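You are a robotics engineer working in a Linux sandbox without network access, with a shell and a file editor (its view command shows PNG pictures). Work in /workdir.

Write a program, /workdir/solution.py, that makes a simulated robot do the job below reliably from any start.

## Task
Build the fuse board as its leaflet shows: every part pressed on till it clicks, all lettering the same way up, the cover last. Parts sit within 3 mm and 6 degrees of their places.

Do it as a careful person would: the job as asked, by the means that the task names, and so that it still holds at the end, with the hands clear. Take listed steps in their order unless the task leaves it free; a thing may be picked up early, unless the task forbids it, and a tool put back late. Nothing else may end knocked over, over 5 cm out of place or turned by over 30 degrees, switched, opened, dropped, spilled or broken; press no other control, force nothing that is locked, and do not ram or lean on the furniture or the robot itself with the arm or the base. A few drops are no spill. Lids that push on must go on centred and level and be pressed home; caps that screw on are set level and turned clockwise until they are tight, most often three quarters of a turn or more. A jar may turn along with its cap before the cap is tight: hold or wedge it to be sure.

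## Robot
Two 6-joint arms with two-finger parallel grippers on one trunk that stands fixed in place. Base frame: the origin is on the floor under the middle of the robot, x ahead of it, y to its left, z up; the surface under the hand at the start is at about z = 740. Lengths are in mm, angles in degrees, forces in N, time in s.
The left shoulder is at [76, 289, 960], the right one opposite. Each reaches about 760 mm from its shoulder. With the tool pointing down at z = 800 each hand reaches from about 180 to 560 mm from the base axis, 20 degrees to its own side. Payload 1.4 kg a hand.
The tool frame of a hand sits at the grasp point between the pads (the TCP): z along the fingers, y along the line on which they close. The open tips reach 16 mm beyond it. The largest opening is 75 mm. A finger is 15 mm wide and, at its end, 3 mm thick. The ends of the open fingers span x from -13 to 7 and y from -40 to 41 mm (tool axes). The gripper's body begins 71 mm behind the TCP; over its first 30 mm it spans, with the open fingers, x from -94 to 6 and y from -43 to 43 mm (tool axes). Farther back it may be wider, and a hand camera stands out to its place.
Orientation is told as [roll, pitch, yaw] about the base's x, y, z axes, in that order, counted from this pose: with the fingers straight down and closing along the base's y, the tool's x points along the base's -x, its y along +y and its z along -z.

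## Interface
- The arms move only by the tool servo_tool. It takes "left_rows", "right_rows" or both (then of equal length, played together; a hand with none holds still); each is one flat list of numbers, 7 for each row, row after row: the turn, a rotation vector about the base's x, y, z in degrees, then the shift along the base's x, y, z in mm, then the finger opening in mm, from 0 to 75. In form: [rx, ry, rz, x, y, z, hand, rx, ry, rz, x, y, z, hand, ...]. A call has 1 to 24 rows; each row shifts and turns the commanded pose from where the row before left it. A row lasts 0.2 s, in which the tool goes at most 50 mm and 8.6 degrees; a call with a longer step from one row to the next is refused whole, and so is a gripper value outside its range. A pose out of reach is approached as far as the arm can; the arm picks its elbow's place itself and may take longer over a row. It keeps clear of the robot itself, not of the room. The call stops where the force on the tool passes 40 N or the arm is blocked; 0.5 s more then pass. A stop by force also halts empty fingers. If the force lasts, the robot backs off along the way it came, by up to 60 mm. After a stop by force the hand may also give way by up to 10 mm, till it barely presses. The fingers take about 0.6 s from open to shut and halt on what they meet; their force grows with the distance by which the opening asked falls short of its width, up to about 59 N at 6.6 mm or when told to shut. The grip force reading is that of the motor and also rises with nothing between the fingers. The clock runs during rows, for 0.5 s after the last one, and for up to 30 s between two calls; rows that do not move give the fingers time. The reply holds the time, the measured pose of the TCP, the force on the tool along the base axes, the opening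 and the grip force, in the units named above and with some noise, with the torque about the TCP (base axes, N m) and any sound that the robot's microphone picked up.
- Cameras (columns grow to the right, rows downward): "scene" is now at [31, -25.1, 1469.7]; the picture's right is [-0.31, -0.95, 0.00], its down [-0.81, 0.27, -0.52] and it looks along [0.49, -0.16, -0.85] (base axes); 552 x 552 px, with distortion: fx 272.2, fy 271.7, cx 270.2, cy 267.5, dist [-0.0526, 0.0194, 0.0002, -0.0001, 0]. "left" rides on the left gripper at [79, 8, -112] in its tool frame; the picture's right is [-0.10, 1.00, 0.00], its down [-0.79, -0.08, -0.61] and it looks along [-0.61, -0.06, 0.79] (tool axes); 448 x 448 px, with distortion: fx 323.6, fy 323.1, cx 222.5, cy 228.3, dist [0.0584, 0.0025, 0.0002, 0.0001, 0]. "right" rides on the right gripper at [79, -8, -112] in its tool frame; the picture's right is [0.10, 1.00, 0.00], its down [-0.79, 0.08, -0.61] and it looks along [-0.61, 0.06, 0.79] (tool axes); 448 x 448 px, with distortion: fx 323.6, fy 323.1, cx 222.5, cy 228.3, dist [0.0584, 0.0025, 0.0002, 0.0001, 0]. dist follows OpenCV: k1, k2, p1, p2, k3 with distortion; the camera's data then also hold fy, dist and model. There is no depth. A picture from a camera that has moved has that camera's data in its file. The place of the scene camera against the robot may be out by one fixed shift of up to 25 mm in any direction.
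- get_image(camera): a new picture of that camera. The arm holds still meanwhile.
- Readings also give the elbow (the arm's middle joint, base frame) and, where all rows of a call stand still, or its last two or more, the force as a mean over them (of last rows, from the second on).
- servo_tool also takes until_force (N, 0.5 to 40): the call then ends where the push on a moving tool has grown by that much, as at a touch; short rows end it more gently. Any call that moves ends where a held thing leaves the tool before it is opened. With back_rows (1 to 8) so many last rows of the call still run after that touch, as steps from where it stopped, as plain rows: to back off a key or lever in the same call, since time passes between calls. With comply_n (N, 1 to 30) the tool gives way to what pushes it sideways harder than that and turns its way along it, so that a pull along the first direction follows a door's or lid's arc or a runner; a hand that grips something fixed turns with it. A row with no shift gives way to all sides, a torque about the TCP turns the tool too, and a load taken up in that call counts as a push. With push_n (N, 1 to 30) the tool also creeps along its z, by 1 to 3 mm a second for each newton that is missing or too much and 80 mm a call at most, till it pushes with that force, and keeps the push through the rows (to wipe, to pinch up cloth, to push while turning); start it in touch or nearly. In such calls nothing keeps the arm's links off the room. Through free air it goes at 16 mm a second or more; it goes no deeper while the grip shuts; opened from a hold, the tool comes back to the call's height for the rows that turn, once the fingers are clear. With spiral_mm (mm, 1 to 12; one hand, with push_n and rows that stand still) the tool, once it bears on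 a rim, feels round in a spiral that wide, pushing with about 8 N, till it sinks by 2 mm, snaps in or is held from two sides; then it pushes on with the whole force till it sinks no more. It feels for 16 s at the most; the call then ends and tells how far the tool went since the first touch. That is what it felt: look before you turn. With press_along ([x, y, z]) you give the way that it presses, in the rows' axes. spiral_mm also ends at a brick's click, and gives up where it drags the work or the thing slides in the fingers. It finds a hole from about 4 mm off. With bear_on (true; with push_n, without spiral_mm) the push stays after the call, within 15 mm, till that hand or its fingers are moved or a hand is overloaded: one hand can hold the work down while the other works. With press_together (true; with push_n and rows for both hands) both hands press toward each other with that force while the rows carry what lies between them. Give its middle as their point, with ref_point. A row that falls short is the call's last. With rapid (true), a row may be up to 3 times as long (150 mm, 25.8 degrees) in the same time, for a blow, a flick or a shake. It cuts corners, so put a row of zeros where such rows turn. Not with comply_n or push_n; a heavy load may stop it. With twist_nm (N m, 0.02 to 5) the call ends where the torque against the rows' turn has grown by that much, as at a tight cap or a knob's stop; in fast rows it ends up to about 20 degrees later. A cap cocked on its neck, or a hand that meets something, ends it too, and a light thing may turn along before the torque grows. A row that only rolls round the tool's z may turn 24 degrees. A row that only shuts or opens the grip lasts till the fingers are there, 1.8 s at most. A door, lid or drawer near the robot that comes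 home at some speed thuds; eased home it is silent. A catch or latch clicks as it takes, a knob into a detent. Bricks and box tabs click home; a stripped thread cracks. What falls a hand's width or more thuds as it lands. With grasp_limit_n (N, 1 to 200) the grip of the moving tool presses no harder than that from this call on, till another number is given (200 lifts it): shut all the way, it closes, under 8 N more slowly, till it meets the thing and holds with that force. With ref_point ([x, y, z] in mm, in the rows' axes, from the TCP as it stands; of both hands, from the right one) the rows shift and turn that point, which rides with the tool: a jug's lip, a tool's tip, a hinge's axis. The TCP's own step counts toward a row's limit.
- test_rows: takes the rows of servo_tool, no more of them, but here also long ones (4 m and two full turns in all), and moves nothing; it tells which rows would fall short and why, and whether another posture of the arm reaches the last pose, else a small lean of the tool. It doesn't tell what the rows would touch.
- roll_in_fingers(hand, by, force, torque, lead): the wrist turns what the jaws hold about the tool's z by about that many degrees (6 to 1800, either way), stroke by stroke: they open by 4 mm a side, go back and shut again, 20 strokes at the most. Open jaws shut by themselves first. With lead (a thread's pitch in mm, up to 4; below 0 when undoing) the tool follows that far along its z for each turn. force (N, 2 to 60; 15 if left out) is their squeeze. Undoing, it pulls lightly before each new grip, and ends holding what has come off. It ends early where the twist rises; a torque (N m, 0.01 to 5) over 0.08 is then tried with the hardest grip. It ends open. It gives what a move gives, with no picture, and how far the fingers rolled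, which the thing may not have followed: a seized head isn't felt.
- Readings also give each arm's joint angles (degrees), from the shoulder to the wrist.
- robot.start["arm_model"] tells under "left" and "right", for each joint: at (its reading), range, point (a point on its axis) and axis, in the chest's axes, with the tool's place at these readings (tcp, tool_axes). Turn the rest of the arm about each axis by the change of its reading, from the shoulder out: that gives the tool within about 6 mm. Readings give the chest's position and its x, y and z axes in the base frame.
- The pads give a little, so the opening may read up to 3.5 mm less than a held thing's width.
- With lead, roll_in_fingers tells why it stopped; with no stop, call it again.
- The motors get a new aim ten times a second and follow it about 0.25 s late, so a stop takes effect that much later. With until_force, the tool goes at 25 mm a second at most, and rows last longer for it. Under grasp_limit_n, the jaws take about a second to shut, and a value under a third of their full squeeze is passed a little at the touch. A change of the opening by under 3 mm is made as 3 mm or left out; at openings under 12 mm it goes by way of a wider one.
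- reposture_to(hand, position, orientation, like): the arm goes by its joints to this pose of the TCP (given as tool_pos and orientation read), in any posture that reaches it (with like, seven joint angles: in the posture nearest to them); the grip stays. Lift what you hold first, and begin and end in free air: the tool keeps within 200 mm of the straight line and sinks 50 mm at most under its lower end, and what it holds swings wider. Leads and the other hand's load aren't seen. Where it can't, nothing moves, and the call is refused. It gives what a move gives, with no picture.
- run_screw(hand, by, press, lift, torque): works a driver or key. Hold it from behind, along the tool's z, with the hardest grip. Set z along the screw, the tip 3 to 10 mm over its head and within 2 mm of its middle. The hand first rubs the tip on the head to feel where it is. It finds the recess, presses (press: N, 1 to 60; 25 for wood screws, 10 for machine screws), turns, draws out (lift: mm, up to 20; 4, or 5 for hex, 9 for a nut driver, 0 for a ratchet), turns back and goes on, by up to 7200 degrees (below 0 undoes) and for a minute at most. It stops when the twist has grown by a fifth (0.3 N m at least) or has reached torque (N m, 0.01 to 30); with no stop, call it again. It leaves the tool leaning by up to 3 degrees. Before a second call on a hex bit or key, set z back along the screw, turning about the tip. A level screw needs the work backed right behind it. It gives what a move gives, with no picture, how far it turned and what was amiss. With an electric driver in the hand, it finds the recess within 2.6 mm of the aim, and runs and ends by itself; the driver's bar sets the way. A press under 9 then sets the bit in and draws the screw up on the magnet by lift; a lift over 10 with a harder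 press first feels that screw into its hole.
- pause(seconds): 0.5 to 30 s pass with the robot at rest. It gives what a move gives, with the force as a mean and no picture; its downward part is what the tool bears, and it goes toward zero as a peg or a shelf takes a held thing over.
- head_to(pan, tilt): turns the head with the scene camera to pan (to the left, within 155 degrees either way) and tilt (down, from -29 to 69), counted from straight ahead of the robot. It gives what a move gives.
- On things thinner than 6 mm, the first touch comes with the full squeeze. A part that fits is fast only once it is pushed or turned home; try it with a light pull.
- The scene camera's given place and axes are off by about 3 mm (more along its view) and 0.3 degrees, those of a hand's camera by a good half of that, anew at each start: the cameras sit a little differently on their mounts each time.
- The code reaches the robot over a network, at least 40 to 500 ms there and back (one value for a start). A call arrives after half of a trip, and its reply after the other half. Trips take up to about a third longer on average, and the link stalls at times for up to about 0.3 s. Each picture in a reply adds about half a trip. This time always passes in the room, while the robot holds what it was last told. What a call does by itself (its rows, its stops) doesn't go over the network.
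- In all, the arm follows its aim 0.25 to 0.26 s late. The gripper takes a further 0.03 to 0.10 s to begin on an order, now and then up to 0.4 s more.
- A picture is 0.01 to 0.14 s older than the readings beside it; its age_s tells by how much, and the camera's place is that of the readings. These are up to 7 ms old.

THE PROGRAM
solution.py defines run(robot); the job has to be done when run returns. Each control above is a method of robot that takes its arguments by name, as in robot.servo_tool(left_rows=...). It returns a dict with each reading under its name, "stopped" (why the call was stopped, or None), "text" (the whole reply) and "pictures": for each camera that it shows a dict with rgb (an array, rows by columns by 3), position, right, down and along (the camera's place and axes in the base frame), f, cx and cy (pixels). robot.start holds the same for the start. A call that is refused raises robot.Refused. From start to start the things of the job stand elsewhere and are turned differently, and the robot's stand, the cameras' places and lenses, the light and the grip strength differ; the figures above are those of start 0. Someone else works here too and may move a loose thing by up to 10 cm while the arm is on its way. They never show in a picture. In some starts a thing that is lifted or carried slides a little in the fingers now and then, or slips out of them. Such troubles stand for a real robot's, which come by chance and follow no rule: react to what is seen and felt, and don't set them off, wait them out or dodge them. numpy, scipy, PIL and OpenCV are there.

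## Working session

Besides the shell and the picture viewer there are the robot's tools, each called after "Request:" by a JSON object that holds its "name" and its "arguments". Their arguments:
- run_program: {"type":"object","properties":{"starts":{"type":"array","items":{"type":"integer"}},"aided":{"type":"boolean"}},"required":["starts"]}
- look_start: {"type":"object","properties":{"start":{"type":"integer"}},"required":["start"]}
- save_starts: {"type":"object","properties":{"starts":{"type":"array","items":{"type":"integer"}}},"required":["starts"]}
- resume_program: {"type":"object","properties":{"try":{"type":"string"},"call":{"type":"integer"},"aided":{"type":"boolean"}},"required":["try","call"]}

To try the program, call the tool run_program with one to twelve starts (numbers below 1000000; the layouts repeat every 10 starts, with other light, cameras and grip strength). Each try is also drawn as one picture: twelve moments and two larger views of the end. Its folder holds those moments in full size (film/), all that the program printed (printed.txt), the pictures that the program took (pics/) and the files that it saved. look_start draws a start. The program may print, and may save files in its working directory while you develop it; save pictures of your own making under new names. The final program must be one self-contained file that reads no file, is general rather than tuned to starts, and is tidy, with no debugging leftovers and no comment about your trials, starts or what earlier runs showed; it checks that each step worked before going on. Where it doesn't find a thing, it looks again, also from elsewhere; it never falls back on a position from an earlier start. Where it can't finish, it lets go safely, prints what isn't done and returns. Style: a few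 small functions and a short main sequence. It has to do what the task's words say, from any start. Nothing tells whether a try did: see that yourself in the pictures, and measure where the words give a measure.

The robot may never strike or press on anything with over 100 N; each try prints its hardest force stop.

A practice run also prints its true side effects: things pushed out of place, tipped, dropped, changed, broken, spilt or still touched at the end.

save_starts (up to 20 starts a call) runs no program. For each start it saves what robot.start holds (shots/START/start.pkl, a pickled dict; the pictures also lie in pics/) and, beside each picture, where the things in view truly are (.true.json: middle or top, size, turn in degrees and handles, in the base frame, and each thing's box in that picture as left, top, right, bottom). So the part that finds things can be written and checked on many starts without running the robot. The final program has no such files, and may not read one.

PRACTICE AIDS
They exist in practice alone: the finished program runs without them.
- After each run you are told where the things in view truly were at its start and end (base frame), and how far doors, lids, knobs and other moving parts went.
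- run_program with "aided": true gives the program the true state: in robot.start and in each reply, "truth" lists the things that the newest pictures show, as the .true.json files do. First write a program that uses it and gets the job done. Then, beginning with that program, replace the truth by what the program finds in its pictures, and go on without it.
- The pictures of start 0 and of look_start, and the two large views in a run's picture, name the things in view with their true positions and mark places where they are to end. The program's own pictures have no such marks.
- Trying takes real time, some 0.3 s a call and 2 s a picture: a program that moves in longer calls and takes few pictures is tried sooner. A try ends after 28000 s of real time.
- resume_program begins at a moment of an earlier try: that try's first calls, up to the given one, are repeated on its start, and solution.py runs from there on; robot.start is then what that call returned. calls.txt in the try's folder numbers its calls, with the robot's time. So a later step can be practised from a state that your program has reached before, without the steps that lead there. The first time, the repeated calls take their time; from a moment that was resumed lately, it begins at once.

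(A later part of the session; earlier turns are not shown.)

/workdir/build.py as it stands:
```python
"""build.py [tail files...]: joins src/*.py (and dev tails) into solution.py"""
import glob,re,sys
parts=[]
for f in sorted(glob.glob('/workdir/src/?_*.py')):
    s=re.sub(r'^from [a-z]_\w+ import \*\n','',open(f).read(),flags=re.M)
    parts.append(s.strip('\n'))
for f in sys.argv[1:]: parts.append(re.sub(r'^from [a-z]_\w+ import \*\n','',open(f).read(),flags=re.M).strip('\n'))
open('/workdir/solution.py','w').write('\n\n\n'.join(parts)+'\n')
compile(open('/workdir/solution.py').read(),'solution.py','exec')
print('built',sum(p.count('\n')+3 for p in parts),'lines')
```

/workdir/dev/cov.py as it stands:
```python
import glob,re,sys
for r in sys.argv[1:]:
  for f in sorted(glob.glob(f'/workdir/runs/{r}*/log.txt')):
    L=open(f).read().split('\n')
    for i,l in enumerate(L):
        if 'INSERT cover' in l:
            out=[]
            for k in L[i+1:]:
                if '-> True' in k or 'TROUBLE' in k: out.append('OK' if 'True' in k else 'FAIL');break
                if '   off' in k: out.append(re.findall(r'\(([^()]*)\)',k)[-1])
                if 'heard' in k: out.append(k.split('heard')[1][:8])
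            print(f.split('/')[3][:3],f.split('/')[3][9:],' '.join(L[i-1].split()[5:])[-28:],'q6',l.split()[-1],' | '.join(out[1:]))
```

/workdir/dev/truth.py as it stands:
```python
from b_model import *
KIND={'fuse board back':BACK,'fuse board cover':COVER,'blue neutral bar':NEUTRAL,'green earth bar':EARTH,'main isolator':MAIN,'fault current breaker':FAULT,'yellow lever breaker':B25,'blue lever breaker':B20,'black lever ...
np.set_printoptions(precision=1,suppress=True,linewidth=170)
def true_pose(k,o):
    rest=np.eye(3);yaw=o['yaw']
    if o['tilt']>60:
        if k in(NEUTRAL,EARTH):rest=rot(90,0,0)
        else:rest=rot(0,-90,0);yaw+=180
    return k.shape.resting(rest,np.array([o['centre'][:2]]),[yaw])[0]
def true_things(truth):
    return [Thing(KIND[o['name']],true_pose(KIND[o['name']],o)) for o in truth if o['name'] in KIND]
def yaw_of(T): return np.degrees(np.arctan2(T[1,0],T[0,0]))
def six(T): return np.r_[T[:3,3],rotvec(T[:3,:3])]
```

```bash
cd /workdir && grep -h "TRIAL\|heard" runs/067*/log.txt | cut -c1-200; echo; cut -c1-220 runs/067*/log.txt | grep -v match | tail -22; grep -B8 "False" runs/066*/log.txt | grep -v match | cut -c1-200; ls runs/067*/pics | tail -4
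```

```text
685 1465 TRIAL new (0, 0, 0, 0, 0, 0) True [ 1.1 -0.1  0.5]
693 1481 TRIAL new (0, 0, 0, 0, 0, 1) True [-0.9  0.3  2. ]
701 1497 TRIAL new (0, 0, 0, 0, 0, -1) True [ 1.9 -0.3  2.9]
709 1513 TRIAL new (2, 0, 0, 0, 0, 0) True [1.8 0.4 0.8]
717 1529 TRIAL new (-2, 0, 0, 0, 0, 0) True [2.  0.4 0.3]
725 1546 TRIAL new (0, 2, 0, 0, 0, 0) True [1.2 1.8 1.7]
733 1562 TRIAL new (0, -2, 0, 0, 0, 0) True [1.5 0.7 0.4]
741 1578 TRIAL new (0, 0, 0, -1.5, 0, 0) True [ 0.8 -0.2  2.9]
749 1594 TRIAL new (0, 0, 0, 1.5, 0, 0) True [ 1.   0.1 -0. ]
757 1610 TRIAL new (0, 0, 0, 0, 1, 0) True [1.  0.3 0.2]
765 1627 TRIAL new (0, 0, 0, 0, -1, 0) True [ 2.  -0.1  0.5]
773 1643 TRIAL new (0, 0, 2.5, 0, 0, 0) True [0.4 0.8 3.1]
781 1659 TRIAL new (0, 0, -2.5, 0, 0, 0) True [1.7 0.7 0.4]
789 1676 TRIAL new (np.float64(0.7), np.float64(1.6), np.float64(0.7), np.float64(-1.6), np.float64(0.7), np.float64(0.4)) True [-0.   0.5  3.6]
791 1680    !! servo_tool ['heard: pop'] None

784 1665       follow 2 1 r cover err [ 0.8  0.5 -0.8] [ 0.16  0.27 -0.2  -0.04  0.23  0.06] F [7.0, 4.2, -1.1]
785 1666       follow 2 1 r cover err [-0.5  0.5 -0.9] [ 0.11  0.23 -0.11  0.08  0.01 -0.17] F [-0.5, 0.4, 1.7]
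786 1666    off [-1.1 -4.7 29.3] [434.0, -148.0] y-76 t 0) fuse (0.0,-8.2,34 y-180 t3)
787 1673    ** moved yellow lever breaker [ 428. -141.  783.  -75.    0.] -> [ 432. -140.  783.  -76.    0.]
788 1676       follow 32 0 r cover err [2.2 2.5 7.6] [-0.11 -0.93 -0.5   0.59 -0.77 -0.2 ] F [-1.1, -0.9, 5.2]
789 1676    off [-0.   0.5  3.6] [434.0, -148.0] y-76 t 0) fuse (1.0,-0.2,12 y-180 t2)
789 1676 TRIAL new (np.float64(0.7), np.float64(1.6), np.float64(0.7), np.float64(-1.6), np.float64(0.7), np.float64(0.4)) True [-0.   0.5  3.6]
791 1680    ** moved fuse board back [ 431. -149.  752.  -75.    0.] -> [ 428. -152.  755.  -76.    2.]
791 1680    ** moved blue neutral bar [481. -90. 757. -76.   0.] -> [476. -94. 758. -76.   2.]
791 1680    ** moved green earth bar [ 500. -177.  757.  -75.    0.] -> [ 497. -182.  758.  -76.    2.]
791 1680    ** moved main isolator [416. -79. 783. -75.   0.] -> [412. -82. 786. -75.   2.]
791 1680    ** moved fault current breaker [ 424. -113.  783.  -75.    0.] -> [ 420. -117.  786.  -76.    2.]
791 1680    ** moved yellow lever breaker [ 432. -140.  783.  -76.    0.] -> [ 427. -143.  786.  -76.    2.]
791 1680    ** moved blue lever breaker [ 433. -158.  783.  -75.    0.] -> [ 431. -161.  786.  -77.    2.]
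791 1680    ** moved black lever breaker [ 442. -193.  783.  -76.    0.] -> [ 439. -196.  786.  -77.    2.]
791 1680    ** moved black lever breaker [ 438. -175.  783.  -76.    0.] -> [ 435. -178.  786.  -77.    2.]
791 1680    ** moved green lever breaker [ 452. -228.  783.  -76.    0.] -> [ 448. -231.  786.  -77.    2.]
791 1680    ** moved green lever breaker [ 447. -210.  783.  -76.    0.] -> [ 444. -213.  786.  -77.    2.]
791 1680    !! servo_tool ['heard: pop'] None
791 1680       follow 5 0 r cover err [  3.1  -0.6 -16.9] [-0.08  2.45  0.56 -2.56  0.36  0.4 ] F [0.4, 0.1, -15.2]
791 1680 TROUBLE clicks 9
791 1680 TROUBLE calls 791 t 1679.6 cpu 7
847 1689    off [-0.9 -2.1 33.3] [440.0, -122.0] y112 t 0) fuse (-0.6,-4.1,39 y179 t4)
849 1698       follow 32 0 r cover err [12.6  5.6 24.7] [ 0.04 -2.74 -1.92  1.04 -0.36 -0.62] F [-0.4, 0.6, 14.9]
850 1698    off [  4.5 -13.   21.1] [440.0, -122.0] y112 t ) fuse (5.0,-11.7,25 y-179 t3)
850 1698 TRIAL new (np.float64(4.2), np.float64(-2.2), np.float64(-0.8), np.float64(2.5), np.float64(0.5), np.float64(0.6)) False [  4.5 -13.   21.1]
849_right.json
849_right.png
852_right.json
852_right.png
```

```bash
cd /workdir && python3 build.py dev/truth.py dev/hooks.py && awk 'length>120' src/*.py; cp -r src src_067
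```

```text
built 1841 lines
```

Request:
{"name": "run_program", "arguments": {"starts": [320,321,322,323,324,325,326,327,328,329,330,331], "aided": true}}

```text
start 320: the program ran to its end; ended at 1466 s after 750 calls; force stops 0; side effects: none; picture: runs/068_start320/film.png
truly, at the start (base frame, mm): fuse board back middle [454.0, -106.0, 752.0], turned 174.0 degrees; blue neutral bar middle [355.0, -254.0, 746.0], turned 179.0 degrees; green earth bar middle [474.0, -263.0, 746.0], turned -151.0 degrees; main isolator middle [581.0, -471.0, 758.0], turned -115.0 degrees; fault current breaker middle [586.0, -358.0, 758.0], turned 96.0 degrees; yellow lever breaker middle [358.0, 87.0, 778.0], turned -67.0 degrees; blue lever breaker middle [517.0, 88.0, 778.0], turned -87.0 degrees; black lever breaker middle [508.0, 35.0, 778.0], turned -103.0 degrees; black lever breaker middle [382.0, 20.0, 778.0], turned -101.0 degrees; green lever breaker middle [594.0, 204.0, 778.0], turned -80.0 degrees; green lever breaker middle [441.0, 187.0, 778.0], turned -61.0 degrees; fuse board cover middle [370.0, -433.0, 771.0], turned -88.0 degrees; screw foot middle [405.0, 330.0, 766.0], turned -90.0 degrees; fuse board leaflet middle [753.0, -192.0, 873.0], turned -92.0 degrees; screw foot middle [485.0, 330.0, 766.0], turned -90.0 degrees; thick pine block middle [445.0, 370.0, 753.0], turned -90.0 degrees
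truly, at the end (base frame, mm): fuse board back middle [443.0, -123.0, 752.0], turned 113.0 degrees; main isolator middle [471.0, -190.0, 783.0], turned 114.0 degrees; fault current breaker middle [457.0, -156.0, 783.0], turned 113.0 degrees; yellow lever breaker middle [447.0, -132.0, 783.0], turned 113.0 degrees; blue lever breaker middle [440.0, -115.0, 783.0], turned 113.0 degrees; black lever breaker middle [426.0, -82.0, 783.0], turned 112.0 degrees; black lever breaker middle [433.0, -98.0, 783.0], turned 113.0 degrees; green lever breaker middle [412.0, -49.0, 783.0], turned 112.0 degrees; green lever breaker middle [419.0, -65.0, 783.0], turned 112.0 degrees; fuse board cover middle [443.0, -123.0, 784.0], turned -67.0 degrees; screw foot middle [405.0, 410.0, 766.0], turned -90.0 degrees; screw foot middle [405.0, 330.0, 766.0], turned -90.0 degrees; thick pine block middle [445.0, 370.0, 753.0], turned -90.0 degrees; screw foot middle [485.0, 410.0, 766.0], turned -90.0 degrees; screw foot middle [485.0, 330.0, 766.0], turned -90.0 degrees; cabinet floor panel middle [464.0, 650.0, 749.0], turned -90.0 degrees
the back is not where it should be
the right arm stopped in row 6 (right hand): the held thing left the tool; the commanded pose is now the measured one
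The fuse board is built.
calls 750 t 1465.6 cpu 158

start 321: the program ran to its end; ended at 1589 s after 872 calls; force stops 0; side effects: none; picture: runs/068_start321/film.png
truly, at the start (base frame, mm): fuse board back middle [473.0, -194.0, 752.0], turned -92.0 degrees; blue neutral bar middle [498.0, -413.0, 746.0], turned 82.0 degrees; green earth bar middle [554.0, 128.0, 746.0], turned 30.0 degrees; main isolator middle [630.0, -574.0, 758.0], turned 95.0 degrees; fault current breaker middle [590.0, -383.0, 758.0], turned 140.0 degrees; yellow lever breaker middle [361.0, 28.0, 778.0], turned -103.0 degrees; blue lever breaker middle [501.0, 53.0, 778.0], turned -99.0 degrees; black lever breaker middle [606.0, -44.0, 778.0], turned -73.0 degrees; black lever breaker middle [466.0, -6.0, 778.0], turned -79.0 degrees; green lever breaker middle [691.0, 60.0, 778.0], turned -64.0 degrees; green lever breaker middle [340.0, 114.0, 778.0], turned -104.0 degrees; fuse board cover middle [364.0, -456.0, 771.0], turned -75.0 degrees; screw foot middle [405.0, 360.0, 766.0], turned -90.0 degrees; screw foot middle [405.0, 280.0, 766.0], turned -90.0 degrees; screw foot middle [485.0, 360.0, 766.0], turned -90.0 degrees; thick pine block middle [445.0, 320.0, 753.0], turned -90.0 degrees
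truly, at the end (base frame, mm): fuse board back middle [472.0, -190.0, 752.0], turned -94.0 degrees; main isolator middle [478.0, -118.0, 783.0], turned -93.0 degrees; fault current breaker middle [475.0, -154.0, 783.0], turned -94.0 degrees; yellow lever breaker middle [473.0, -181.0, 783.0], turned -94.0 degrees; blue lever breaker middle [472.0, -198.0, 783.0], turned -94.0 degrees; black lever breaker middle [469.0, -234.0, 783.0], turned -95.0 degrees; black lever breaker middle [470.0, -217.0, 783.0], turned -95.0 degrees; green lever breaker middle [466.0, -270.0, 783.0], turned -95.0 degrees; green lever breaker middle [468.0, -252.0, 783.0], turned -95.0 degrees; fuse board cover middle [472.0, -190.0, 784.0], turned 86.0 degrees; screw foot middle [405.0, 360.0, 766.0], turned -90.0 degrees; screw foot middle [405.0, 280.0, 766.0], turned -90.0 degrees; thick pine block middle [445.0, 320.0, 753.0], turned -90.0 degrees; screw foot middle [485.0, 360.0, 766.0], turned -90.0 degrees; cabinet floor panel middle [464.0, 600.0, 749.0], turned -90.0 degrees; screw foot middle [485.0, 280.0, 766.0], turned -90.0 degrees
the main isolator is not as expected
The fuse board is built.
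calls 872 t 1589.2 cpu 137

start 322: the program ran to its end; ended at 1592 s after 692 calls; force stops 0; side effects: none; picture: runs/068_start322/film.png
truly, at the start (base frame, mm): fuse board back middle [516.0, -132.0, 752.0], turned -90.0 degrees; blue neutral bar middle [307.0, -69.0, 746.0], turned -166.0 degrees; green earth bar middle [360.0, -177.0, 746.0], turned 74.0 degrees; main isolator middle [659.0, -378.0, 758.0], turned 103.0 degrees; fault current breaker middle [538.0, -324.0, 758.0], turned 38.0 degrees; yellow lever breaker middle [468.0, 123.0, 778.0], turned -94.0 degrees; blue lever breaker middle [592.0, 87.0, 778.0], turned -73.0 degrees; black lever breaker middle [529.0, 15.0, 778.0], turned -76.0 degrees; black lever breaker middle [408.0, 19.0, 778.0], turned -107.0 degrees; green lever breaker middle [363.0, 118.0, 778.0], turned -124.0 degrees; fuse board cover middle [379.0, -423.0, 771.0], turned -95.0 degrees; screw foot middle [405.0, 330.0, 766.0], turned -90.0 degrees; screw foot middle [485.0, 330.0, 766.0], turned -90.0 degrees; thick pine block middle [445.0, 370.0, 753.0], turned -90.0 degrees; screw foot middle [405.0, 410.0, 766.0], turned -90.0 degrees; leg socket middle [580.0, 317.0, 759.0], turned -93.0 degrees
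truly, at the end (base frame, mm): fuse board back middle [476.0, -153.0, 752.0], turned -77.0 degrees; blue neutral bar middle [524.0, -95.0, 757.0], turned -77.0 degrees; main isolator middle [459.0, -83.0, 783.0], turned -76.0 degrees; fault current breaker middle [468.0, -118.0, 783.0], turned -76.0 degrees; yellow lever breaker middle [474.0, -144.0, 783.0], turned -77.0 degrees; blue lever breaker middle [478.0, -161.0, 783.0], turned -77.0 degrees; black lever breaker middle [486.0, -196.0, 783.0], turned -77.0 degrees; black lever breaker middle [482.0, -179.0, 783.0], turned -77.0 degrees; green lever breaker middle [494.0, -231.0, 783.0], turned -77.0 degrees; green lever breaker middle [490.0, -214.0, 783.0], turned -78.0 degrees; fuse board cover middle [476.0, -153.0, 784.0], turned 103.0 degrees; screw foot middle [405.0, 410.0, 766.0], turned -90.0 degrees; screw foot middle [405.0, 330.0, 766.0], turned -90.0 degrees; thick pine block middle [445.0, 370.0, 753.0], turned -90.0 degrees; screw foot middle [485.0, 410.0, 766.0], turned -90.0 degrees; screw foot middle [485.0, 330.0, 766.0], turned -90.0 degrees
The fuse board is built.
calls 692 t 1592.3 cpu 132

start 323: the program ran to its end; ended at 1424 s after 725 calls; force stops 0; side effects: none; picture: runs/068_start323/film.png
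truly, at the start (base frame, mm): fuse board back middle [448.0, -156.0, 752.0], turned 164.0 degrees; blue neutral bar middle [272.0, -144.0, 746.0], turned -123.0 degrees; green earth bar middle [257.0, 26.0, 746.0], turned 20.0 degrees; main isolator middle [502.0, -526.0, 758.0], turned -12.0 degrees; fault current breaker middle [523.0, -359.0, 758.0], turned -161.0 degrees; yellow lever breaker middle [369.0, 36.0, 778.0], turned -100.0 degrees; blue lever breaker middle [595.0, 52.0, 778.0], turned -102.0 degrees; black lever breaker middle [545.0, -7.0, 778.0], turned -82.0 degrees; black lever breaker middle [430.0, -12.0, 778.0], turned -95.0 degrees; green lever breaker middle [489.0, 151.0, 778.0], turned -52.0 degrees; green lever breaker middle [389.0, 108.0, 778.0], turned -66.0 degrees; fuse board cover middle [346.0, -449.0, 771.0], turned -83.0 degrees; screw foot middle [355.0, 360.0, 766.0], turned -90.0 degrees; screw foot middle [355.0, 280.0, 766.0], turned -90.0 degrees; screw foot middle [435.0, 360.0, 766.0], turned -90.0 degrees; thick pine block middle [395.0, 320.0, 753.0], turned -90.0 degrees
truly, at the end (base frame, mm): fuse board back middle [433.0, -171.0, 752.0], turned 106.0 degrees; green earth bar middle [363.0, -144.0, 757.0], turned 107.0 degrees; main isolator middle [453.0, -240.0, 783.0], turned 107.0 degrees; fault current breaker middle [443.0, -205.0, 783.0], turned 107.0 degrees; yellow lever breaker middle [435.0, -179.0, 783.0], turned 106.0 degrees; blue lever breaker middle [430.0, -162.0, 783.0], turned 105.0 degrees; black lever breaker middle [420.0, -127.0, 783.0], turned 105.0 degrees; black lever breaker middle [425.0, -145.0, 783.0], turned 105.0 degrees; green lever breaker middle [411.0, -93.0, 783.0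], turned 106.0 degrees; green lever breaker middle [416.0, -110.0, 783.0], turned 105.0 degrees; fuse board cover middle [433.0, -171.0, 784.0], turned -74.0 degrees; screw foot middle [355.0, 360.0, 766.0], turned -90.0 degrees; screw foot middle [355.0, 280.0, 766.0], turned -90.0 degrees; screw foot middle [435.0, 360.0, 766.0], turned -90.0 degrees; thick pine block middle [395.0, 320.0, 753.0], turned -90.0 degrees; screw foot middle [435.0, 280.0, 766.0], turned -90.0 degrees
the right arm stopped in row 6 (right hand): the held thing left the tool; the commanded pose is now the measured one
the fault current breaker is not as expected
the right arm does not reach there
the right arm does not reach there
The fuse board is built.
calls 725 t 1423.6 cpu 142

start 324: the program ran to its end; ended at 1446 s after 750 calls; force stops 0; side effects: none; picture: runs/068_start324/film.png
truly, at the start (base frame, mm): fuse board back middle [369.0, -137.0, 752.0], turned -93.0 degrees; blue neutral bar middle [230.0, 25.0, 746.0], turned -180.0 degrees; green earth bar middle [481.0, -299.0, 746.0], turned -58.0 degrees; main isolator middle [476.0, -404.0, 758.0], turned -93.0 degrees; fault current breaker middle [518.0, -143.0, 758.0], turned 12.0 degrees; yellow lever breaker middle [274.0, 121.0, 778.0], turned -91.0 degrees; blue lever breaker middle [494.0, 99.0, 778.0], turned -89.0 degrees; black lever breaker middle [480.0, 58.0, 778.0], turned -79.0 degrees; black lever breaker middle [352.0, 43.0, 778.0], turned -53.0 degrees; green lever breaker middle [345.0, 186.0, 778.0], turned -91.0 degrees; fuse board cover middle [301.0, -424.0, 771.0], turned -82.0 degrees; screw foot middle [305.0, 330.0, 766.0], turned -90.0 degrees; screw foot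 middle [385.0, 330.0, 766.0], turned -90.0 degrees; fuse board leaflet middle [682.0, -112.0, 873.0], turned -94.0 degrees; thick pine block middle [345.0, 370.0, 753.0], turned -90.0 degrees; leg socket middle [480.0, 317.0, 759.0], turned -93.0 degrees
truly, at the end (base frame, mm): fuse board back middle [353.0, -28.0, 752.0], turned -52.0 degrees; green earth bar middle [428.0, -26.0, 757.0], turned -51.0 degrees; main isolator middle [309.0, 29.0, 783.0], turned -51.0 degrees; fault current breaker middle [331.0, 0.0, 783.0], turned -51.0 degrees; yellow lever breaker middle [348.0, -21.0, 783.0], turned -52.0 degrees; blue lever breaker middle [359.0, -35.0, 783.0], turned -52.0 degrees; black lever breaker middle [370.0, -49.0, 783.0], turned -52.0 degrees; black lever breaker middle [381.0, -63.0, 783.0], turned -52.0 degrees; green lever breaker middle [392.0, -78.0, 783.0], turned -52.0 degrees; green lever breaker middle [403.0, -92.0, 783.0], turned -52.0 degrees; fuse board cover middle [353.0, -28.0, 784.0], turned -52.0 degrees; screw foot middle [305.0, 410.0, 766.0], turned -90.0 degrees; screw foot middle [305.0, 330.0, 766.0], turned -90.0 degrees; screw foot middle [385.0, 410.0, 766.0], turned -90.0 degrees; thick pine block middle [345.0, 370.0, 753.0], turned -90.0 degrees; screw foot middle [385.0, 330.0, 766.0], turned -90.0 degrees
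the right arm stopped in row 5 (right hand): the held thing left the tool; the commanded pose is now the measured one
the blue neutral bar is not where it should be
the right arm stopped in row 5 (right hand): the held thing left the tool; the commanded pose is now the measured one
The fuse board is built.
calls 750 t 1446.3 cpu 151

start 325: the program ran to its end; ended at 1247 s after 664 calls; force stops 0; side effects: none; picture: runs/068_start325/film.png
truly, at the start (base frame, mm): fuse board back middle [470.0, -163.0, 752.0], turned 77.0 degrees; blue neutral bar middle [281.0, 12.0, 746.0], turned -88.0 degrees; green earth bar middle [255.0, -134.0, 746.0], turned -126.0 degrees; main isolator middle [670.0, -446.0, 758.0], turned 136.0 degrees; fault current breaker middle [265.0, -255.0, 758.0], turned -116.0 degrees; yellow lever breaker middle [341.0, 105.0, 778.0], turned -105.0 degrees; blue lever breaker middle [499.0, 92.0, 778.0], turned -92.0 degrees; black lever breaker middle [538.0, 9.0, 778.0], turned -63.0 degrees; black lever breaker middle [407.0, 18.0, 778.0], turned -90.0 degrees; green lever breaker middle [547.0, 200.0, 778.0], turned -121.0 degrees; green lever breaker middle [364.0, 205.0, 778.0], turned -72.0 degrees; fuse board cover middle [325.0, -422.0, 771.0], turned -90.0 degrees; screw foot middle [355.0, 330.0, 766.0], turned -90.0 degrees; screw foot middle [435.0, 330.0, 766.0], turned -90.0 degrees; thick pine block middle [395.0, 370.0, 753.0], turned -90.0 degrees; leg socket middle [530.0, 317.0, 759.0], turned -93.0 degrees
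truly, at the end (base frame, mm): fuse board back middle [427.0, -146.0, 752.0], turned 106.0 degrees; green earth bar middle [357.0, -120.0, 757.0], turned 107.0 degrees; main isolator middle [447.0, -215.0, 783.0], turned 107.0 degrees; fault current breaker middle [437.0, -181.0, 783.0], turned 107.0 degrees; yellow lever breaker middle [430.0, -155.0, 783.0], turned 106.0 degrees; blue lever breaker middle [425.0, -138.0, 783.0], turned 106.0 degrees; black lever breaker middle [415.0, -103.0, 783.0], turned 106.0 degrees; black lever breaker middle [420.0, -120.0, 783.0], turned 106.0 degrees; green lever breaker middle [405.0, -69.0, 783.0], turned 106.0 degrees; green lever breaker middle [410.0, -86.0, 783.0], turned 106.0 degrees; fuse board cover middle [427.0, -146.0, 784.0], turned 106.0 degrees; screw foot middle [355.0, 410.0, 766.0], turned -90.0 degrees; screw foot middle [355.0, 330.0, 766.0], turned -90.0 degrees; thick pine block middle [395.0, 370.0, 753.0], turned -90.0 degrees; screw foot middle [435.0, 410.0, 766.0], turned -90.0 degrees; screw foot middle [435.0, 330.0, 766.0], turned -90.0 degrees
The fuse board is built.
calls 664 t 1247.4 cpu 123

start 326: the program ran to its end; ended at 1317 s after 708 calls; force stops 0; side effects: none; picture: runs/068_start326/film.png
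truly, at the start (base frame, mm): fuse board back middle [512.0, -153.0, 752.0], turned -94.0 degrees; blue neutral bar middle [313.0, -216.0, 746.0], turned -146.0 degrees; green earth bar middle [348.0, -103.0, 746.0], turned -32.0 degrees; main isolator middle [597.0, -469.0, 758.0], turned -47.0 degrees; fault current breaker middle [609.0, -326.0, 758.0], turned -178.0 degrees; yellow lever breaker middle [355.0, 86.0, 778.0], turned -70.0 degrees; blue lever breaker middle [539.0, 102.0, 778.0], turned -70.0 degrees; black lever breaker middle [572.0, 36.0, 778.0], turned -81.0 degrees; black lever breaker middle [411.0, 9.0, 778.0], turned -91.0 degrees; green lever breaker middle [654.0, 179.0, 778.0], turned -89.0 degrees; green lever breaker middle [557.0, 176.0, 778.0], turned -53.0 degrees; fuse board cover middle [391.0, -425.0, 771.0], turned -81.0 degrees; screw foot middle [405.0, 410.0, 766.0], turned -90.0 degrees; screw foot middle [405.0, 330.0, 766.0], turned -90.0 degrees; thick pine block middle [445.0, 370.0, 753.0], turned -90.0 degrees; screw foot middle [485.0, 410.0, 766.0], turned -90.0 degrees
truly, at the end (base frame, mm): fuse board back middle [473.0, -132.0, 752.0], turned -74.0 degrees; main isolator middle [453.0, -63.0, 783.0], turned -73.0 degrees; fault current breaker middle [463.0, -98.0, 783.0], turned -74.0 degrees; yellow lever breaker middle [470.0, -124.0, 783.0], turned -75.0 degrees; blue lever breaker middle [475.0, -141.0, 783.0], turned -75.0 degrees; black lever breaker middle [485.0, -176.0, 783.0], turned -75.0 degrees; black lever breaker middle [480.0, -158.0, 783.0], turned -75.0 degrees; green lever breaker middle [495.0, -210.0, 783.0], turned -75.0 degrees; green lever breaker middle [490.0, -193.0, 783.0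], turned -75.0 degrees; fuse board cover middle [473.0, -132.0, 784.0], turned 106.0 degrees; screw foot middle [405.0, 410.0, 766.0], turned -90.0 degrees; screw foot middle [405.0, 330.0, 766.0], turned -90.0 degrees; thick pine block middle [445.0, 370.0, 753.0], turned -90.0 degrees; screw foot middle [485.0, 410.0, 766.0], turned -90.0 degrees; screw foot middle [485.0, 330.0, 766.0], turned -90.0 degrees; cabinet floor panel middle [464.0, 650.0, 749.0], turned -90.0 degrees
the green earth bar is not as expected
the green earth bar is not where it should be
The fuse board is built.
calls 708 t 1316.7 cpu 141

start 327: the program ran to its end; ended at 1616 s after 754 calls; force stops 2, the hardest at 40 N; side effects: none; picture: runs/068_start327/film.png
truly, at the start (base frame, mm): fuse board back middle [494.0, -150.0, 752.0], turned 1.0 degrees; blue neutral bar middle [333.0, -211.0, 746.0], turned -89.0 degrees; green earth bar middle [321.0, -3.0, 746.0], turned -167.0 degrees; main isolator middle [585.0, -462.0, 758.0], turned 102.0 degrees; fault current breaker middle [569.0, -316.0, 758.0], turned 20.0 degrees; yellow lever breaker middle [456.0, -19.0, 778.0], turned -83.0 degrees; blue lever breaker middle [558.0, 104.0, 778.0], turned -113.0 degrees; black lever breaker middle [591.0, -12.0, 778.0], turned -107.0 degrees; black lever breaker middle [418.0, 74.0, 778.0], turned -66.0 degrees; green lever breaker middle [719.0, 132.0, 778.0], turned -63.0 degrees; green lever breaker middle [517.0, 46.0, 778.0], turned -101.0 degrees; fuse board cover middle [370.0, -415.0, 771.0], turned 82.0 degrees; screw foot middle [405.0, 410.0, 766.0], turned -90.0 degrees; screw foot middle [485.0, 410.0, 766.0], turned -90.0 degrees;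 screw foot middle [405.0, 330.0, 766.0], turned -90.0 degrees; thick pine block middle [445.0, 370.0, 753.0], turned -90.0 degrees
truly, at the end (base frame, mm): fuse board back middle [473.0, -162.0, 752.0], turned -76.0 degrees; main isolator middle [456.0, -92.0, 783.0], turned -75.0 degrees; fault current breaker middle [465.0, -127.0, 783.0], turned -75.0 degrees; yellow lever breaker middle [471.0, -153.0, 783.0], turned -76.0 degrees; blue lever breaker middle [476.0, -171.0, 783.0], turned -77.0 degrees; black lever breaker middle [484.0, -206.0, 783.0], turned -77.0 degrees; black lever breaker middle [480.0, -188.0, 783.0], turned -77.0 degrees; green lever breaker middle [493.0, -241.0, 783.0], turned -77.0 degrees; green lever breaker middle [489.0, -223.0, 783.0], turned -77.0 degrees; fuse board cover middle [473.0, -162.0, 784.0], turned -76.0 degrees; screw foot middle [405.0, 410.0, 766.0], turned -90.0 degrees; screw foot middle [405.0, 330.0, 766.0], turned -90.0 degrees; thick pine block middle [445.0, 370.0, 753.0], turned -90.0 degrees; screw foot middle [485.0, 410.0, 766.0], turned -90.0 degrees; screw foot middle [485.0, 330.0, 766.0], turned -90.0 degrees; cabinet floor panel middle [464.0, 650.0, 749.0], turned -90.0 degrees
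the back is not where it should be
the grip on the blue neutral bar failed
the grip on the green earth bar failed
the left arm stopped in row 2 (left hand): the force on the tool passed its limit at 40 N (the readings are from after the stop); the commanded pose is now the measured one
the green breaker is not as expected
The fuse board is built.
calls 754 t 1615.5 cpu 142

start 328: the program ran to its end; ended at 1293 s after 684 calls; force stops 0; side effects: none; picture: runs/068_start328/film.png
truly, at the start (base frame, mm): fuse board back middle [409.0, -131.0, 752.0], turned -85.0 degrees; blue neutral bar middle [544.0, -35.0, 746.0], turned -70.0 degrees; green earth bar middle [272.0, -206.0, 746.0], turned -108.0 degrees; main isolator middle [539.0, -502.0, 758.0], turned -68.0 degrees; fault current breaker middle [501.0, -314.0, 758.0], turned 124.0 degrees; yellow lever breaker middle [269.0, 92.0, 778.0], turned -104.0 degrees; blue lever breaker middle [425.0, 80.0, 778.0], turned -73.0 degrees; black lever breaker middle [527.0, 45.0, 778.0], turned -80.0 degrees; black lever breaker middle [419.0, 22.0, 778.0], turned -93.0 degrees; green lever breaker middle [472.0, 156.0, 778.0], turned -63.0 degrees; green lever breaker middle [375.0, 162.0, 778.0], turned -98.0 degrees; fuse board cover middle [329.0, -420.0, 771.0], turned -101.0 degrees; screw foot middle [355.0, 330.0, 766.0], turned -90.0 degrees; screw foot middle [435.0, 330.0, 766.0], turned -90.0 degrees; thick pine block middle [395.0, 370.0, 753.0], turned -90.0 degrees; leg socket middle [530.0, 317.0, 759.0], turned -93.0 degrees
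truly, at the end (base frame, mm): fuse board back middle [439.0, -154.0, 752.0], turned -75.0 degrees; blue neutral bar middle [486.0, -95.0, 757.0], turned -76.0 degrees; main isolator middle [421.0, -85.0, 783.0], turned -74.0 degrees; fault current breaker middle [430.0, -119.0, 783.0], turned -74.0 degrees; yellow lever breaker middle [437.0, -145.0, 783.0], turned -75.0 degrees; blue lever breaker middle [441.0, -163.0, 783.0], turned -76.0 degrees; black lever breaker middle [451.0, -198.0, 783.0], turned -76.0 degrees; black lever breaker middle [446.0, -180.0, 783.0], turned -76.0 degrees; green lever breaker middle [460.0, -233.0, 783.0], turned -76.0 degrees; green lever breaker middle [455.0, -215.0, 783.0], turned -76.0 degrees; fuse board cover middle [439.0, -154.0, 784.0], turned 105.0 degrees; screw foot middle [355.0, 410.0, 766.0], turned -90.0 degrees; screw foot middle [355.0, 330.0, 766.0], turned -90.0 degrees; thick pine block middle [395.0, 370.0, 753.0], turned -90.0 degrees; screw foot middle [435.0, 410.0, 766.0], turned -90.0 degrees; screw foot middle [435.0, 330.0, 766.0], turned -90.0 degrees
the main isolator is not as expected
The fuse board is built.
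calls 684 t 1292.8 cpu 137

start 329: the program ran to its end; ended at 1337 s after 691 calls; force stops 0; side effects: none; picture: runs/068_start329/film.png
truly, at the start (base frame, mm): fuse board back middle [482.0, -199.0, 752.0], turned -179.0 degrees; blue neutral bar middle [341.0, -33.0, 746.0], turned 104.0 degrees; green earth bar middle [331.0, -210.0, 746.0], turned 96.0 degrees; main isolator middle [641.0, -478.0, 758.0], turned 171.0 degrees; fault current breaker middle [540.0, -437.0, 758.0], turned 8.0 degrees; yellow lever breaker middle [404.0, 81.0, 778.0], turned -77.0 degrees; blue lever breaker middle [586.0, 86.0, 778.0], turned -104.0 degrees; black lever breaker middle [504.0, 40.0, 778.0], turned -92.0 degrees; black lever breaker middle [476.0, -42.0, 778.0], turned -122.0 degrees; green lever breaker middle [486.0, 214.0, 778.0], turned -69.0 degrees; green lever breaker middle [441.0, 156.0, 778.0], turned -100.0 degrees; fuse board cover middle [388.0, -430.0, 771.0], turned -84.0 degrees; screw foot middle [405.0, 330.0, 766.0], turned -90.0 degrees; screw foot middle [485.0, 330.0, 766.0], turned -90.0 degrees; thick pine block middle [445.0, 370.0, 753.0], turned -90.0 degrees; screw foot middle [405.0, 410.0, 766.0], turned -90.0 degrees
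truly, at the end (base frame, mm): fuse board back middle [514.0, -214.0, 752.0], turned 113.0 degrees; green earth bar middle [441.0, -196.0, 757.0], turned 113.0 degrees; main isolator middle [542.0, -281.0, 783.0], turned 113.0 degrees; fault current breaker middle [528.0, -248.0, 783.0], turned 113.0 degrees; yellow lever breaker middle [518.0, -223.0, 783.0], turned 113.0 degrees; blue lever breaker middle [511.0, -206.0, 783.0], turned 112.0 degrees; black lever breaker middle [497.0, -173.0, 783.0], turned 112.0 degrees; black lever breaker middle [504.0, -190.0, 783.0], turned 112.0 degrees; green lever breaker middle [483.0, -140.0, 783.0], turned 112.0 degrees; green lever breaker middle [490.0, -156.0, 783.0], turned 112.0 degrees; fuse board cover middle [514.0, -214.0, 784.0], turned 113.0 degrees; screw foot middle [405.0, 410.0, 766.0], turned -90.0 degrees; screw foot middle [405.0, 330.0, 766.0], turned -90.0 degrees; thick pine block middle [445.0, 370.0, 753.0], turned -90.0 degrees; screw foot middle [485.0, 410.0, 766.0], turned -90.0 degrees; screw foot middle [485.0, 330.0, 766.0], turned -90.0 degrees
The fuse board is built.
calls 691 t 1337.2 cpu 123

start 330: the program ran to its end; ended at 1524 s after 667 calls; force stops 0; side effects: none; picture: runs/068_start330/film.png
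truly, at the start (base frame, mm): fuse board back middle [454.0, -106.0, 752.0], turned 174.0 degrees; blue neutral bar middle [355.0, -254.0, 746.0], turned 179.0 degrees; green earth bar middle [474.0, -263.0, 746.0], turned -151.0 degrees; main isolator middle [581.0, -471.0, 758.0], turned -115.0 degrees; fault current breaker middle [586.0, -358.0, 758.0], turned 96.0 degrees; yellow lever breaker middle [358.0, 87.0, 778.0], turned -67.0 degrees; blue lever breaker middle [517.0, 88.0, 778.0], turned -87.0 degrees; black lever breaker middle [508.0, 35.0, 778.0], turned -103.0 degrees; black lever breaker middle [382.0, 20.0, 778.0], turned -101.0 degrees; green lever breaker middle [594.0, 204.0, 778.0], turned -80.0 degrees; green lever breaker middle [441.0, 187.0, 778.0], turned -61.0 degrees; fuse board cover middle [370.0, -433.0, 771.0], turned -88.0 degrees; screw foot middle [405.0, 410.0, 766.0], turned -90.0 degrees; screw foot middle [405.0, 330.0, 766.0], turned -90.0 degrees; thick pine block middle [445.0, 370.0, 753.0], turned -90.0 degrees; screw foot middle [485.0, 410.0, 766.0], turned -90.0 degrees
truly, at the end (base frame, mm): fuse board back middle [436.0, -126.0, 752.0], turned 110.0 degrees; main isolator middle [461.0, -193.0, 783.0], turned 111.0 degrees; fault current breaker middle [448.0, -160.0, 783.0], turned 110.0 degrees; yellow lever breaker middle [439.0, -134.0, 783.0], turned 110.0 degrees; blue lever breaker middle [433.0, -117.0, 783.0], turned 110.0 degrees; black lever breaker middle [421.0, -83.0, 783.0], turned 110.0 degrees; black lever breaker middle [427.0, -100.0, 783.0], turned 109.0 degrees; green lever breaker middle [409.0, -49.0, 783.0], turned 110.0 degrees; green lever breaker middle [415.0, -66.0, 783.0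], turned 110.0 degrees; fuse board cover middle [436.0, -126.0, 784.0], turned -70.0 degrees; screw foot middle [405.0, 410.0, 766.0], turned -90.0 degrees; screw foot middle [405.0, 330.0, 766.0], turned -90.0 degrees; thick pine block middle [445.0, 370.0, 753.0], turned -90.0 degrees; screw foot middle [485.0, 410.0, 766.0], turned -90.0 degrees; screw foot middle [485.0, 330.0, 766.0], turned -90.0 degrees; cabinet floor panel middle [464.0, 650.0, 749.0], turned -90.0 degrees
the right arm stopped in row 21 (right hand): the held thing left the tool; the commanded pose is now the measured one
the green earth bar is not where it should be
The fuse board is built.
calls 667 t 1523.7 cpu 143

start 331: the program ran to its end; ended at 1386 s after 647 calls; force stops 0; side effects: none; picture: runs/068_start331/film.png
truly, at the start (base frame, mm): fuse board back middle [473.0, -194.0, 752.0], turned -92.0 degrees; blue neutral bar middle [498.0, -413.0, 746.0], turned 82.0 degrees; green earth bar middle [554.0, 128.0, 746.0], turned 30.0 degrees; main isolator middle [630.0, -574.0, 758.0], turned 95.0 degrees; fault current breaker middle [590.0, -383.0, 758.0], turned 140.0 degrees; yellow lever breaker middle [361.0, 28.0, 778.0], turned -103.0 degrees; blue lever breaker middle [501.0, 53.0, 778.0], turned -99.0 degrees; black lever breaker middle [606.0, -44.0, 778.0], turned -73.0 degrees; black lever breaker middle [466.0, -6.0, 778.0], turned -79.0 degrees; green lever breaker middle [691.0, 60.0, 778.0], turned -64.0 degrees; green lever breaker middle [340.0, 114.0, 778.0], turned -104.0 degrees; fuse board cover middle [364.0, -456.0, 771.0], turned -75.0 degrees; screw foot middle [405.0, 360.0, 766.0], turned -90.0 degrees; screw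 foot middle [405.0, 280.0, 766.0], turned -90.0 degrees; thick pine block middle [445.0, 320.0, 753.0], turned -90.0 degrees; screw foot middle [485.0, 360.0, 766.0], turned -90.0 degrees
truly, at the end (base frame, mm): fuse board back middle [476.0, -189.0, 752.0], turned -95.0 degrees; main isolator middle [482.0, -118.0, 783.0], turned -94.0 degrees; fault current breaker middle [479.0, -154.0, 783.0], turned -94.0 degrees; yellow lever breaker middle [476.0, -180.0, 783.0], turned -95.0 degrees; blue lever breaker middle [475.0, -198.0, 783.0], turned -95.0 degrees; black lever breaker middle [472.0, -234.0, 783.0], turned -95.0 degrees; black lever breaker middle [473.0, -216.0, 783.0], turned -95.0 degrees; green lever breaker middle [468.0, -270.0, 783.0], turned -95.0 degrees; green lever breaker middle [470.0, -252.0, 783.0], turned -95.0 degrees; fuse board cover middle [476.0, -189.0, 784.0], turned 85.0 degrees; screw foot middle [405.0, 360.0, 766.0], turned -90.0 degrees; screw foot middle [405.0, 280.0, 766.0], turned -90.0 degrees; thick pine block middle [445.0, 320.0, 753.0], turned -90.0 degrees; screw foot middle [485.0, 360.0, 766.0], turned -90.0 degrees; cabinet floor panel middle [464.0, 600.0, 749.0], turned -90.0 degrees; screw foot middle [485.0, 280.0, 766.0], turned -90.0 degrees
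The fuse board is built.
calls 647 t 1386.4 cpu 126
```

```bash
cd /workdir; grep -n "TROUBLE" runs/068_start327/log.txt runs/068_start323/log.txt runs/068_start320/log.txt | cut -c1-170; python3 dev/cov.py 068 | cut -c1-200
```

```text
runs/068_start327/log.txt:58: 58  162 TROUBLE the back is not where it should be
runs/068_start327/log.txt:138:133  318 TROUBLE the grip on the blue neutral bar failed
runs/068_start327/log.txt:240:225  511 TROUBLE the grip on the green earth bar failed
runs/068_start327/log.txt:732:638 1365 TROUBLE the left arm stopped in row 2 (left hand): the force on the tool passed its limit at 40 N (the readings are from after the 
runs/068_start327/log.txt:750:654 1398 TROUBLE the green breaker is not as expected
runs/068_start327/log.txt:869:754 1616 TROUBLE The fuse board is built.
runs/068_start327/log.txt:870:754 1616 TROUBLE calls 754 t 1615.5 cpu 142
runs/068_start323/log.txt:236:212  437 TROUBLE the right arm stopped in row 6 (right hand): the held thing left the tool; the commanded pose is now the measured one
runs/068_start323/log.txt:337:303  618 TROUBLE the fault current breaker is not as expected
runs/068_start323/log.txt:565:495  986 TROUBLE the right arm does not reach there
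runs/068_start323/log.txt:619:535 1071 TROUBLE the right arm does not reach there
runs/068_start323/log.txt:842:725 1424 TROUBLE The fuse board is built.
runs/068_start323/log.txt:843:725 1424 TROUBLE calls 725 t 1423.6 cpu 142
runs/068_start320/log.txt:55: 52  146 TROUBLE the back is not where it should be
runs/068_start320/log.txt:385:348  716 TROUBLE the right arm stopped in row 6 (right hand): the held thing left the tool; the commanded pose is now the measured one
runs/068_start320/log.txt:864:750 1466 TROUBLE The fuse board is built.
runs/068_start320/log.txt:865:750 1466 TROUBLE calls 750 t 1465.6 cpu 158
068 320 [ 0. -0.9 0.2 -0.3 1.4 -0.4] q6 85.1] 2.9,-3.4,34 y-180 t5 | -0.4,-0.9,13 y-180 t0 | OK
068 321 [ 1.2 -0. 1.3 -0. 0.3 0. ] q6 -61.3] -2.6,-6.2,34 y-180 t4 | 0.9,1.1,19 y-180 t2 | 2.4,-5.8,36 y-180 t2 | -0.1,1.0,13 y-180 t1 | OK
068 322 [ 0.2 1. -0.9 0.3 -0.2 0.1] q6 91.2] 2.8,-5.8,34 y-180 t4 | -1.0,0.2,13 y-180 t0 | OK
068 323 [ 1.7 0.5 -0.7 -0. 0.1 -0.1] q6 86.8] 4.7,-5.5,34 y-180 t3 | 1.1,3.8,27 y-180 t1 | 0.3,-6.3,32 y179 t3 | 0.0,0.0,13 y-180 t0 | OK
068 324 [ 0.6 0.7 1.1 -0.1 0. 0. ] q6 91.9] 4.1,-4.5,31 y0 t6 | 0.6,0.8,13 y0 t0 | OK
068 325 1.6 -0.3 2.2 -0.1 -0.1 -0.1] q6 -74.6] 1.5,-5.6,35 y0 t4 | 0.0,0.0,12 y0 t1 | OK
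068 326 [-0.6 0.6 1.2 -0. 0.1 0.2] q6 -82.5] 3.0,-4.0,35 y-180 t4 | 0.0,0.0,12 y-180 t1 | OK
068 327 [-0.7 1. -1.3 0.1 -0.1 0.1] q6 ] 3.4,-7.0,35 y0 t4 | 0.2,1.0,13 y0 t1 | OK
068 328 [-2.1 0.6 -0.4 0.6 -0.4 0.1] q6 87.3] 1.6,-5.6,37 y-180 t3 | 0.0,0.0,13 y-180 t0 | OK
068 329  1.9 0.1 1.4 -0.3 -0.2 -0.2] q6 -95.8] 1.9,-0.7,27 y1 t6 | 0.9,-0.4,13 y1 t0 | OK
068 330 -0.1 -0.6 -0.3 -0.2 1. -0.2] q6 87.9] 3.1,-3.2,31 y-180 t6 | 0.9,-0.3,13 y179 t0 | OK
068 331 [ 0.6 0.2 0.9 -0.1 -0. 0.1] q6 -60.8] 0.6,-7.0,36 y-180 t4 | 0.0,0.0,13 y-180 t0 | OK
```

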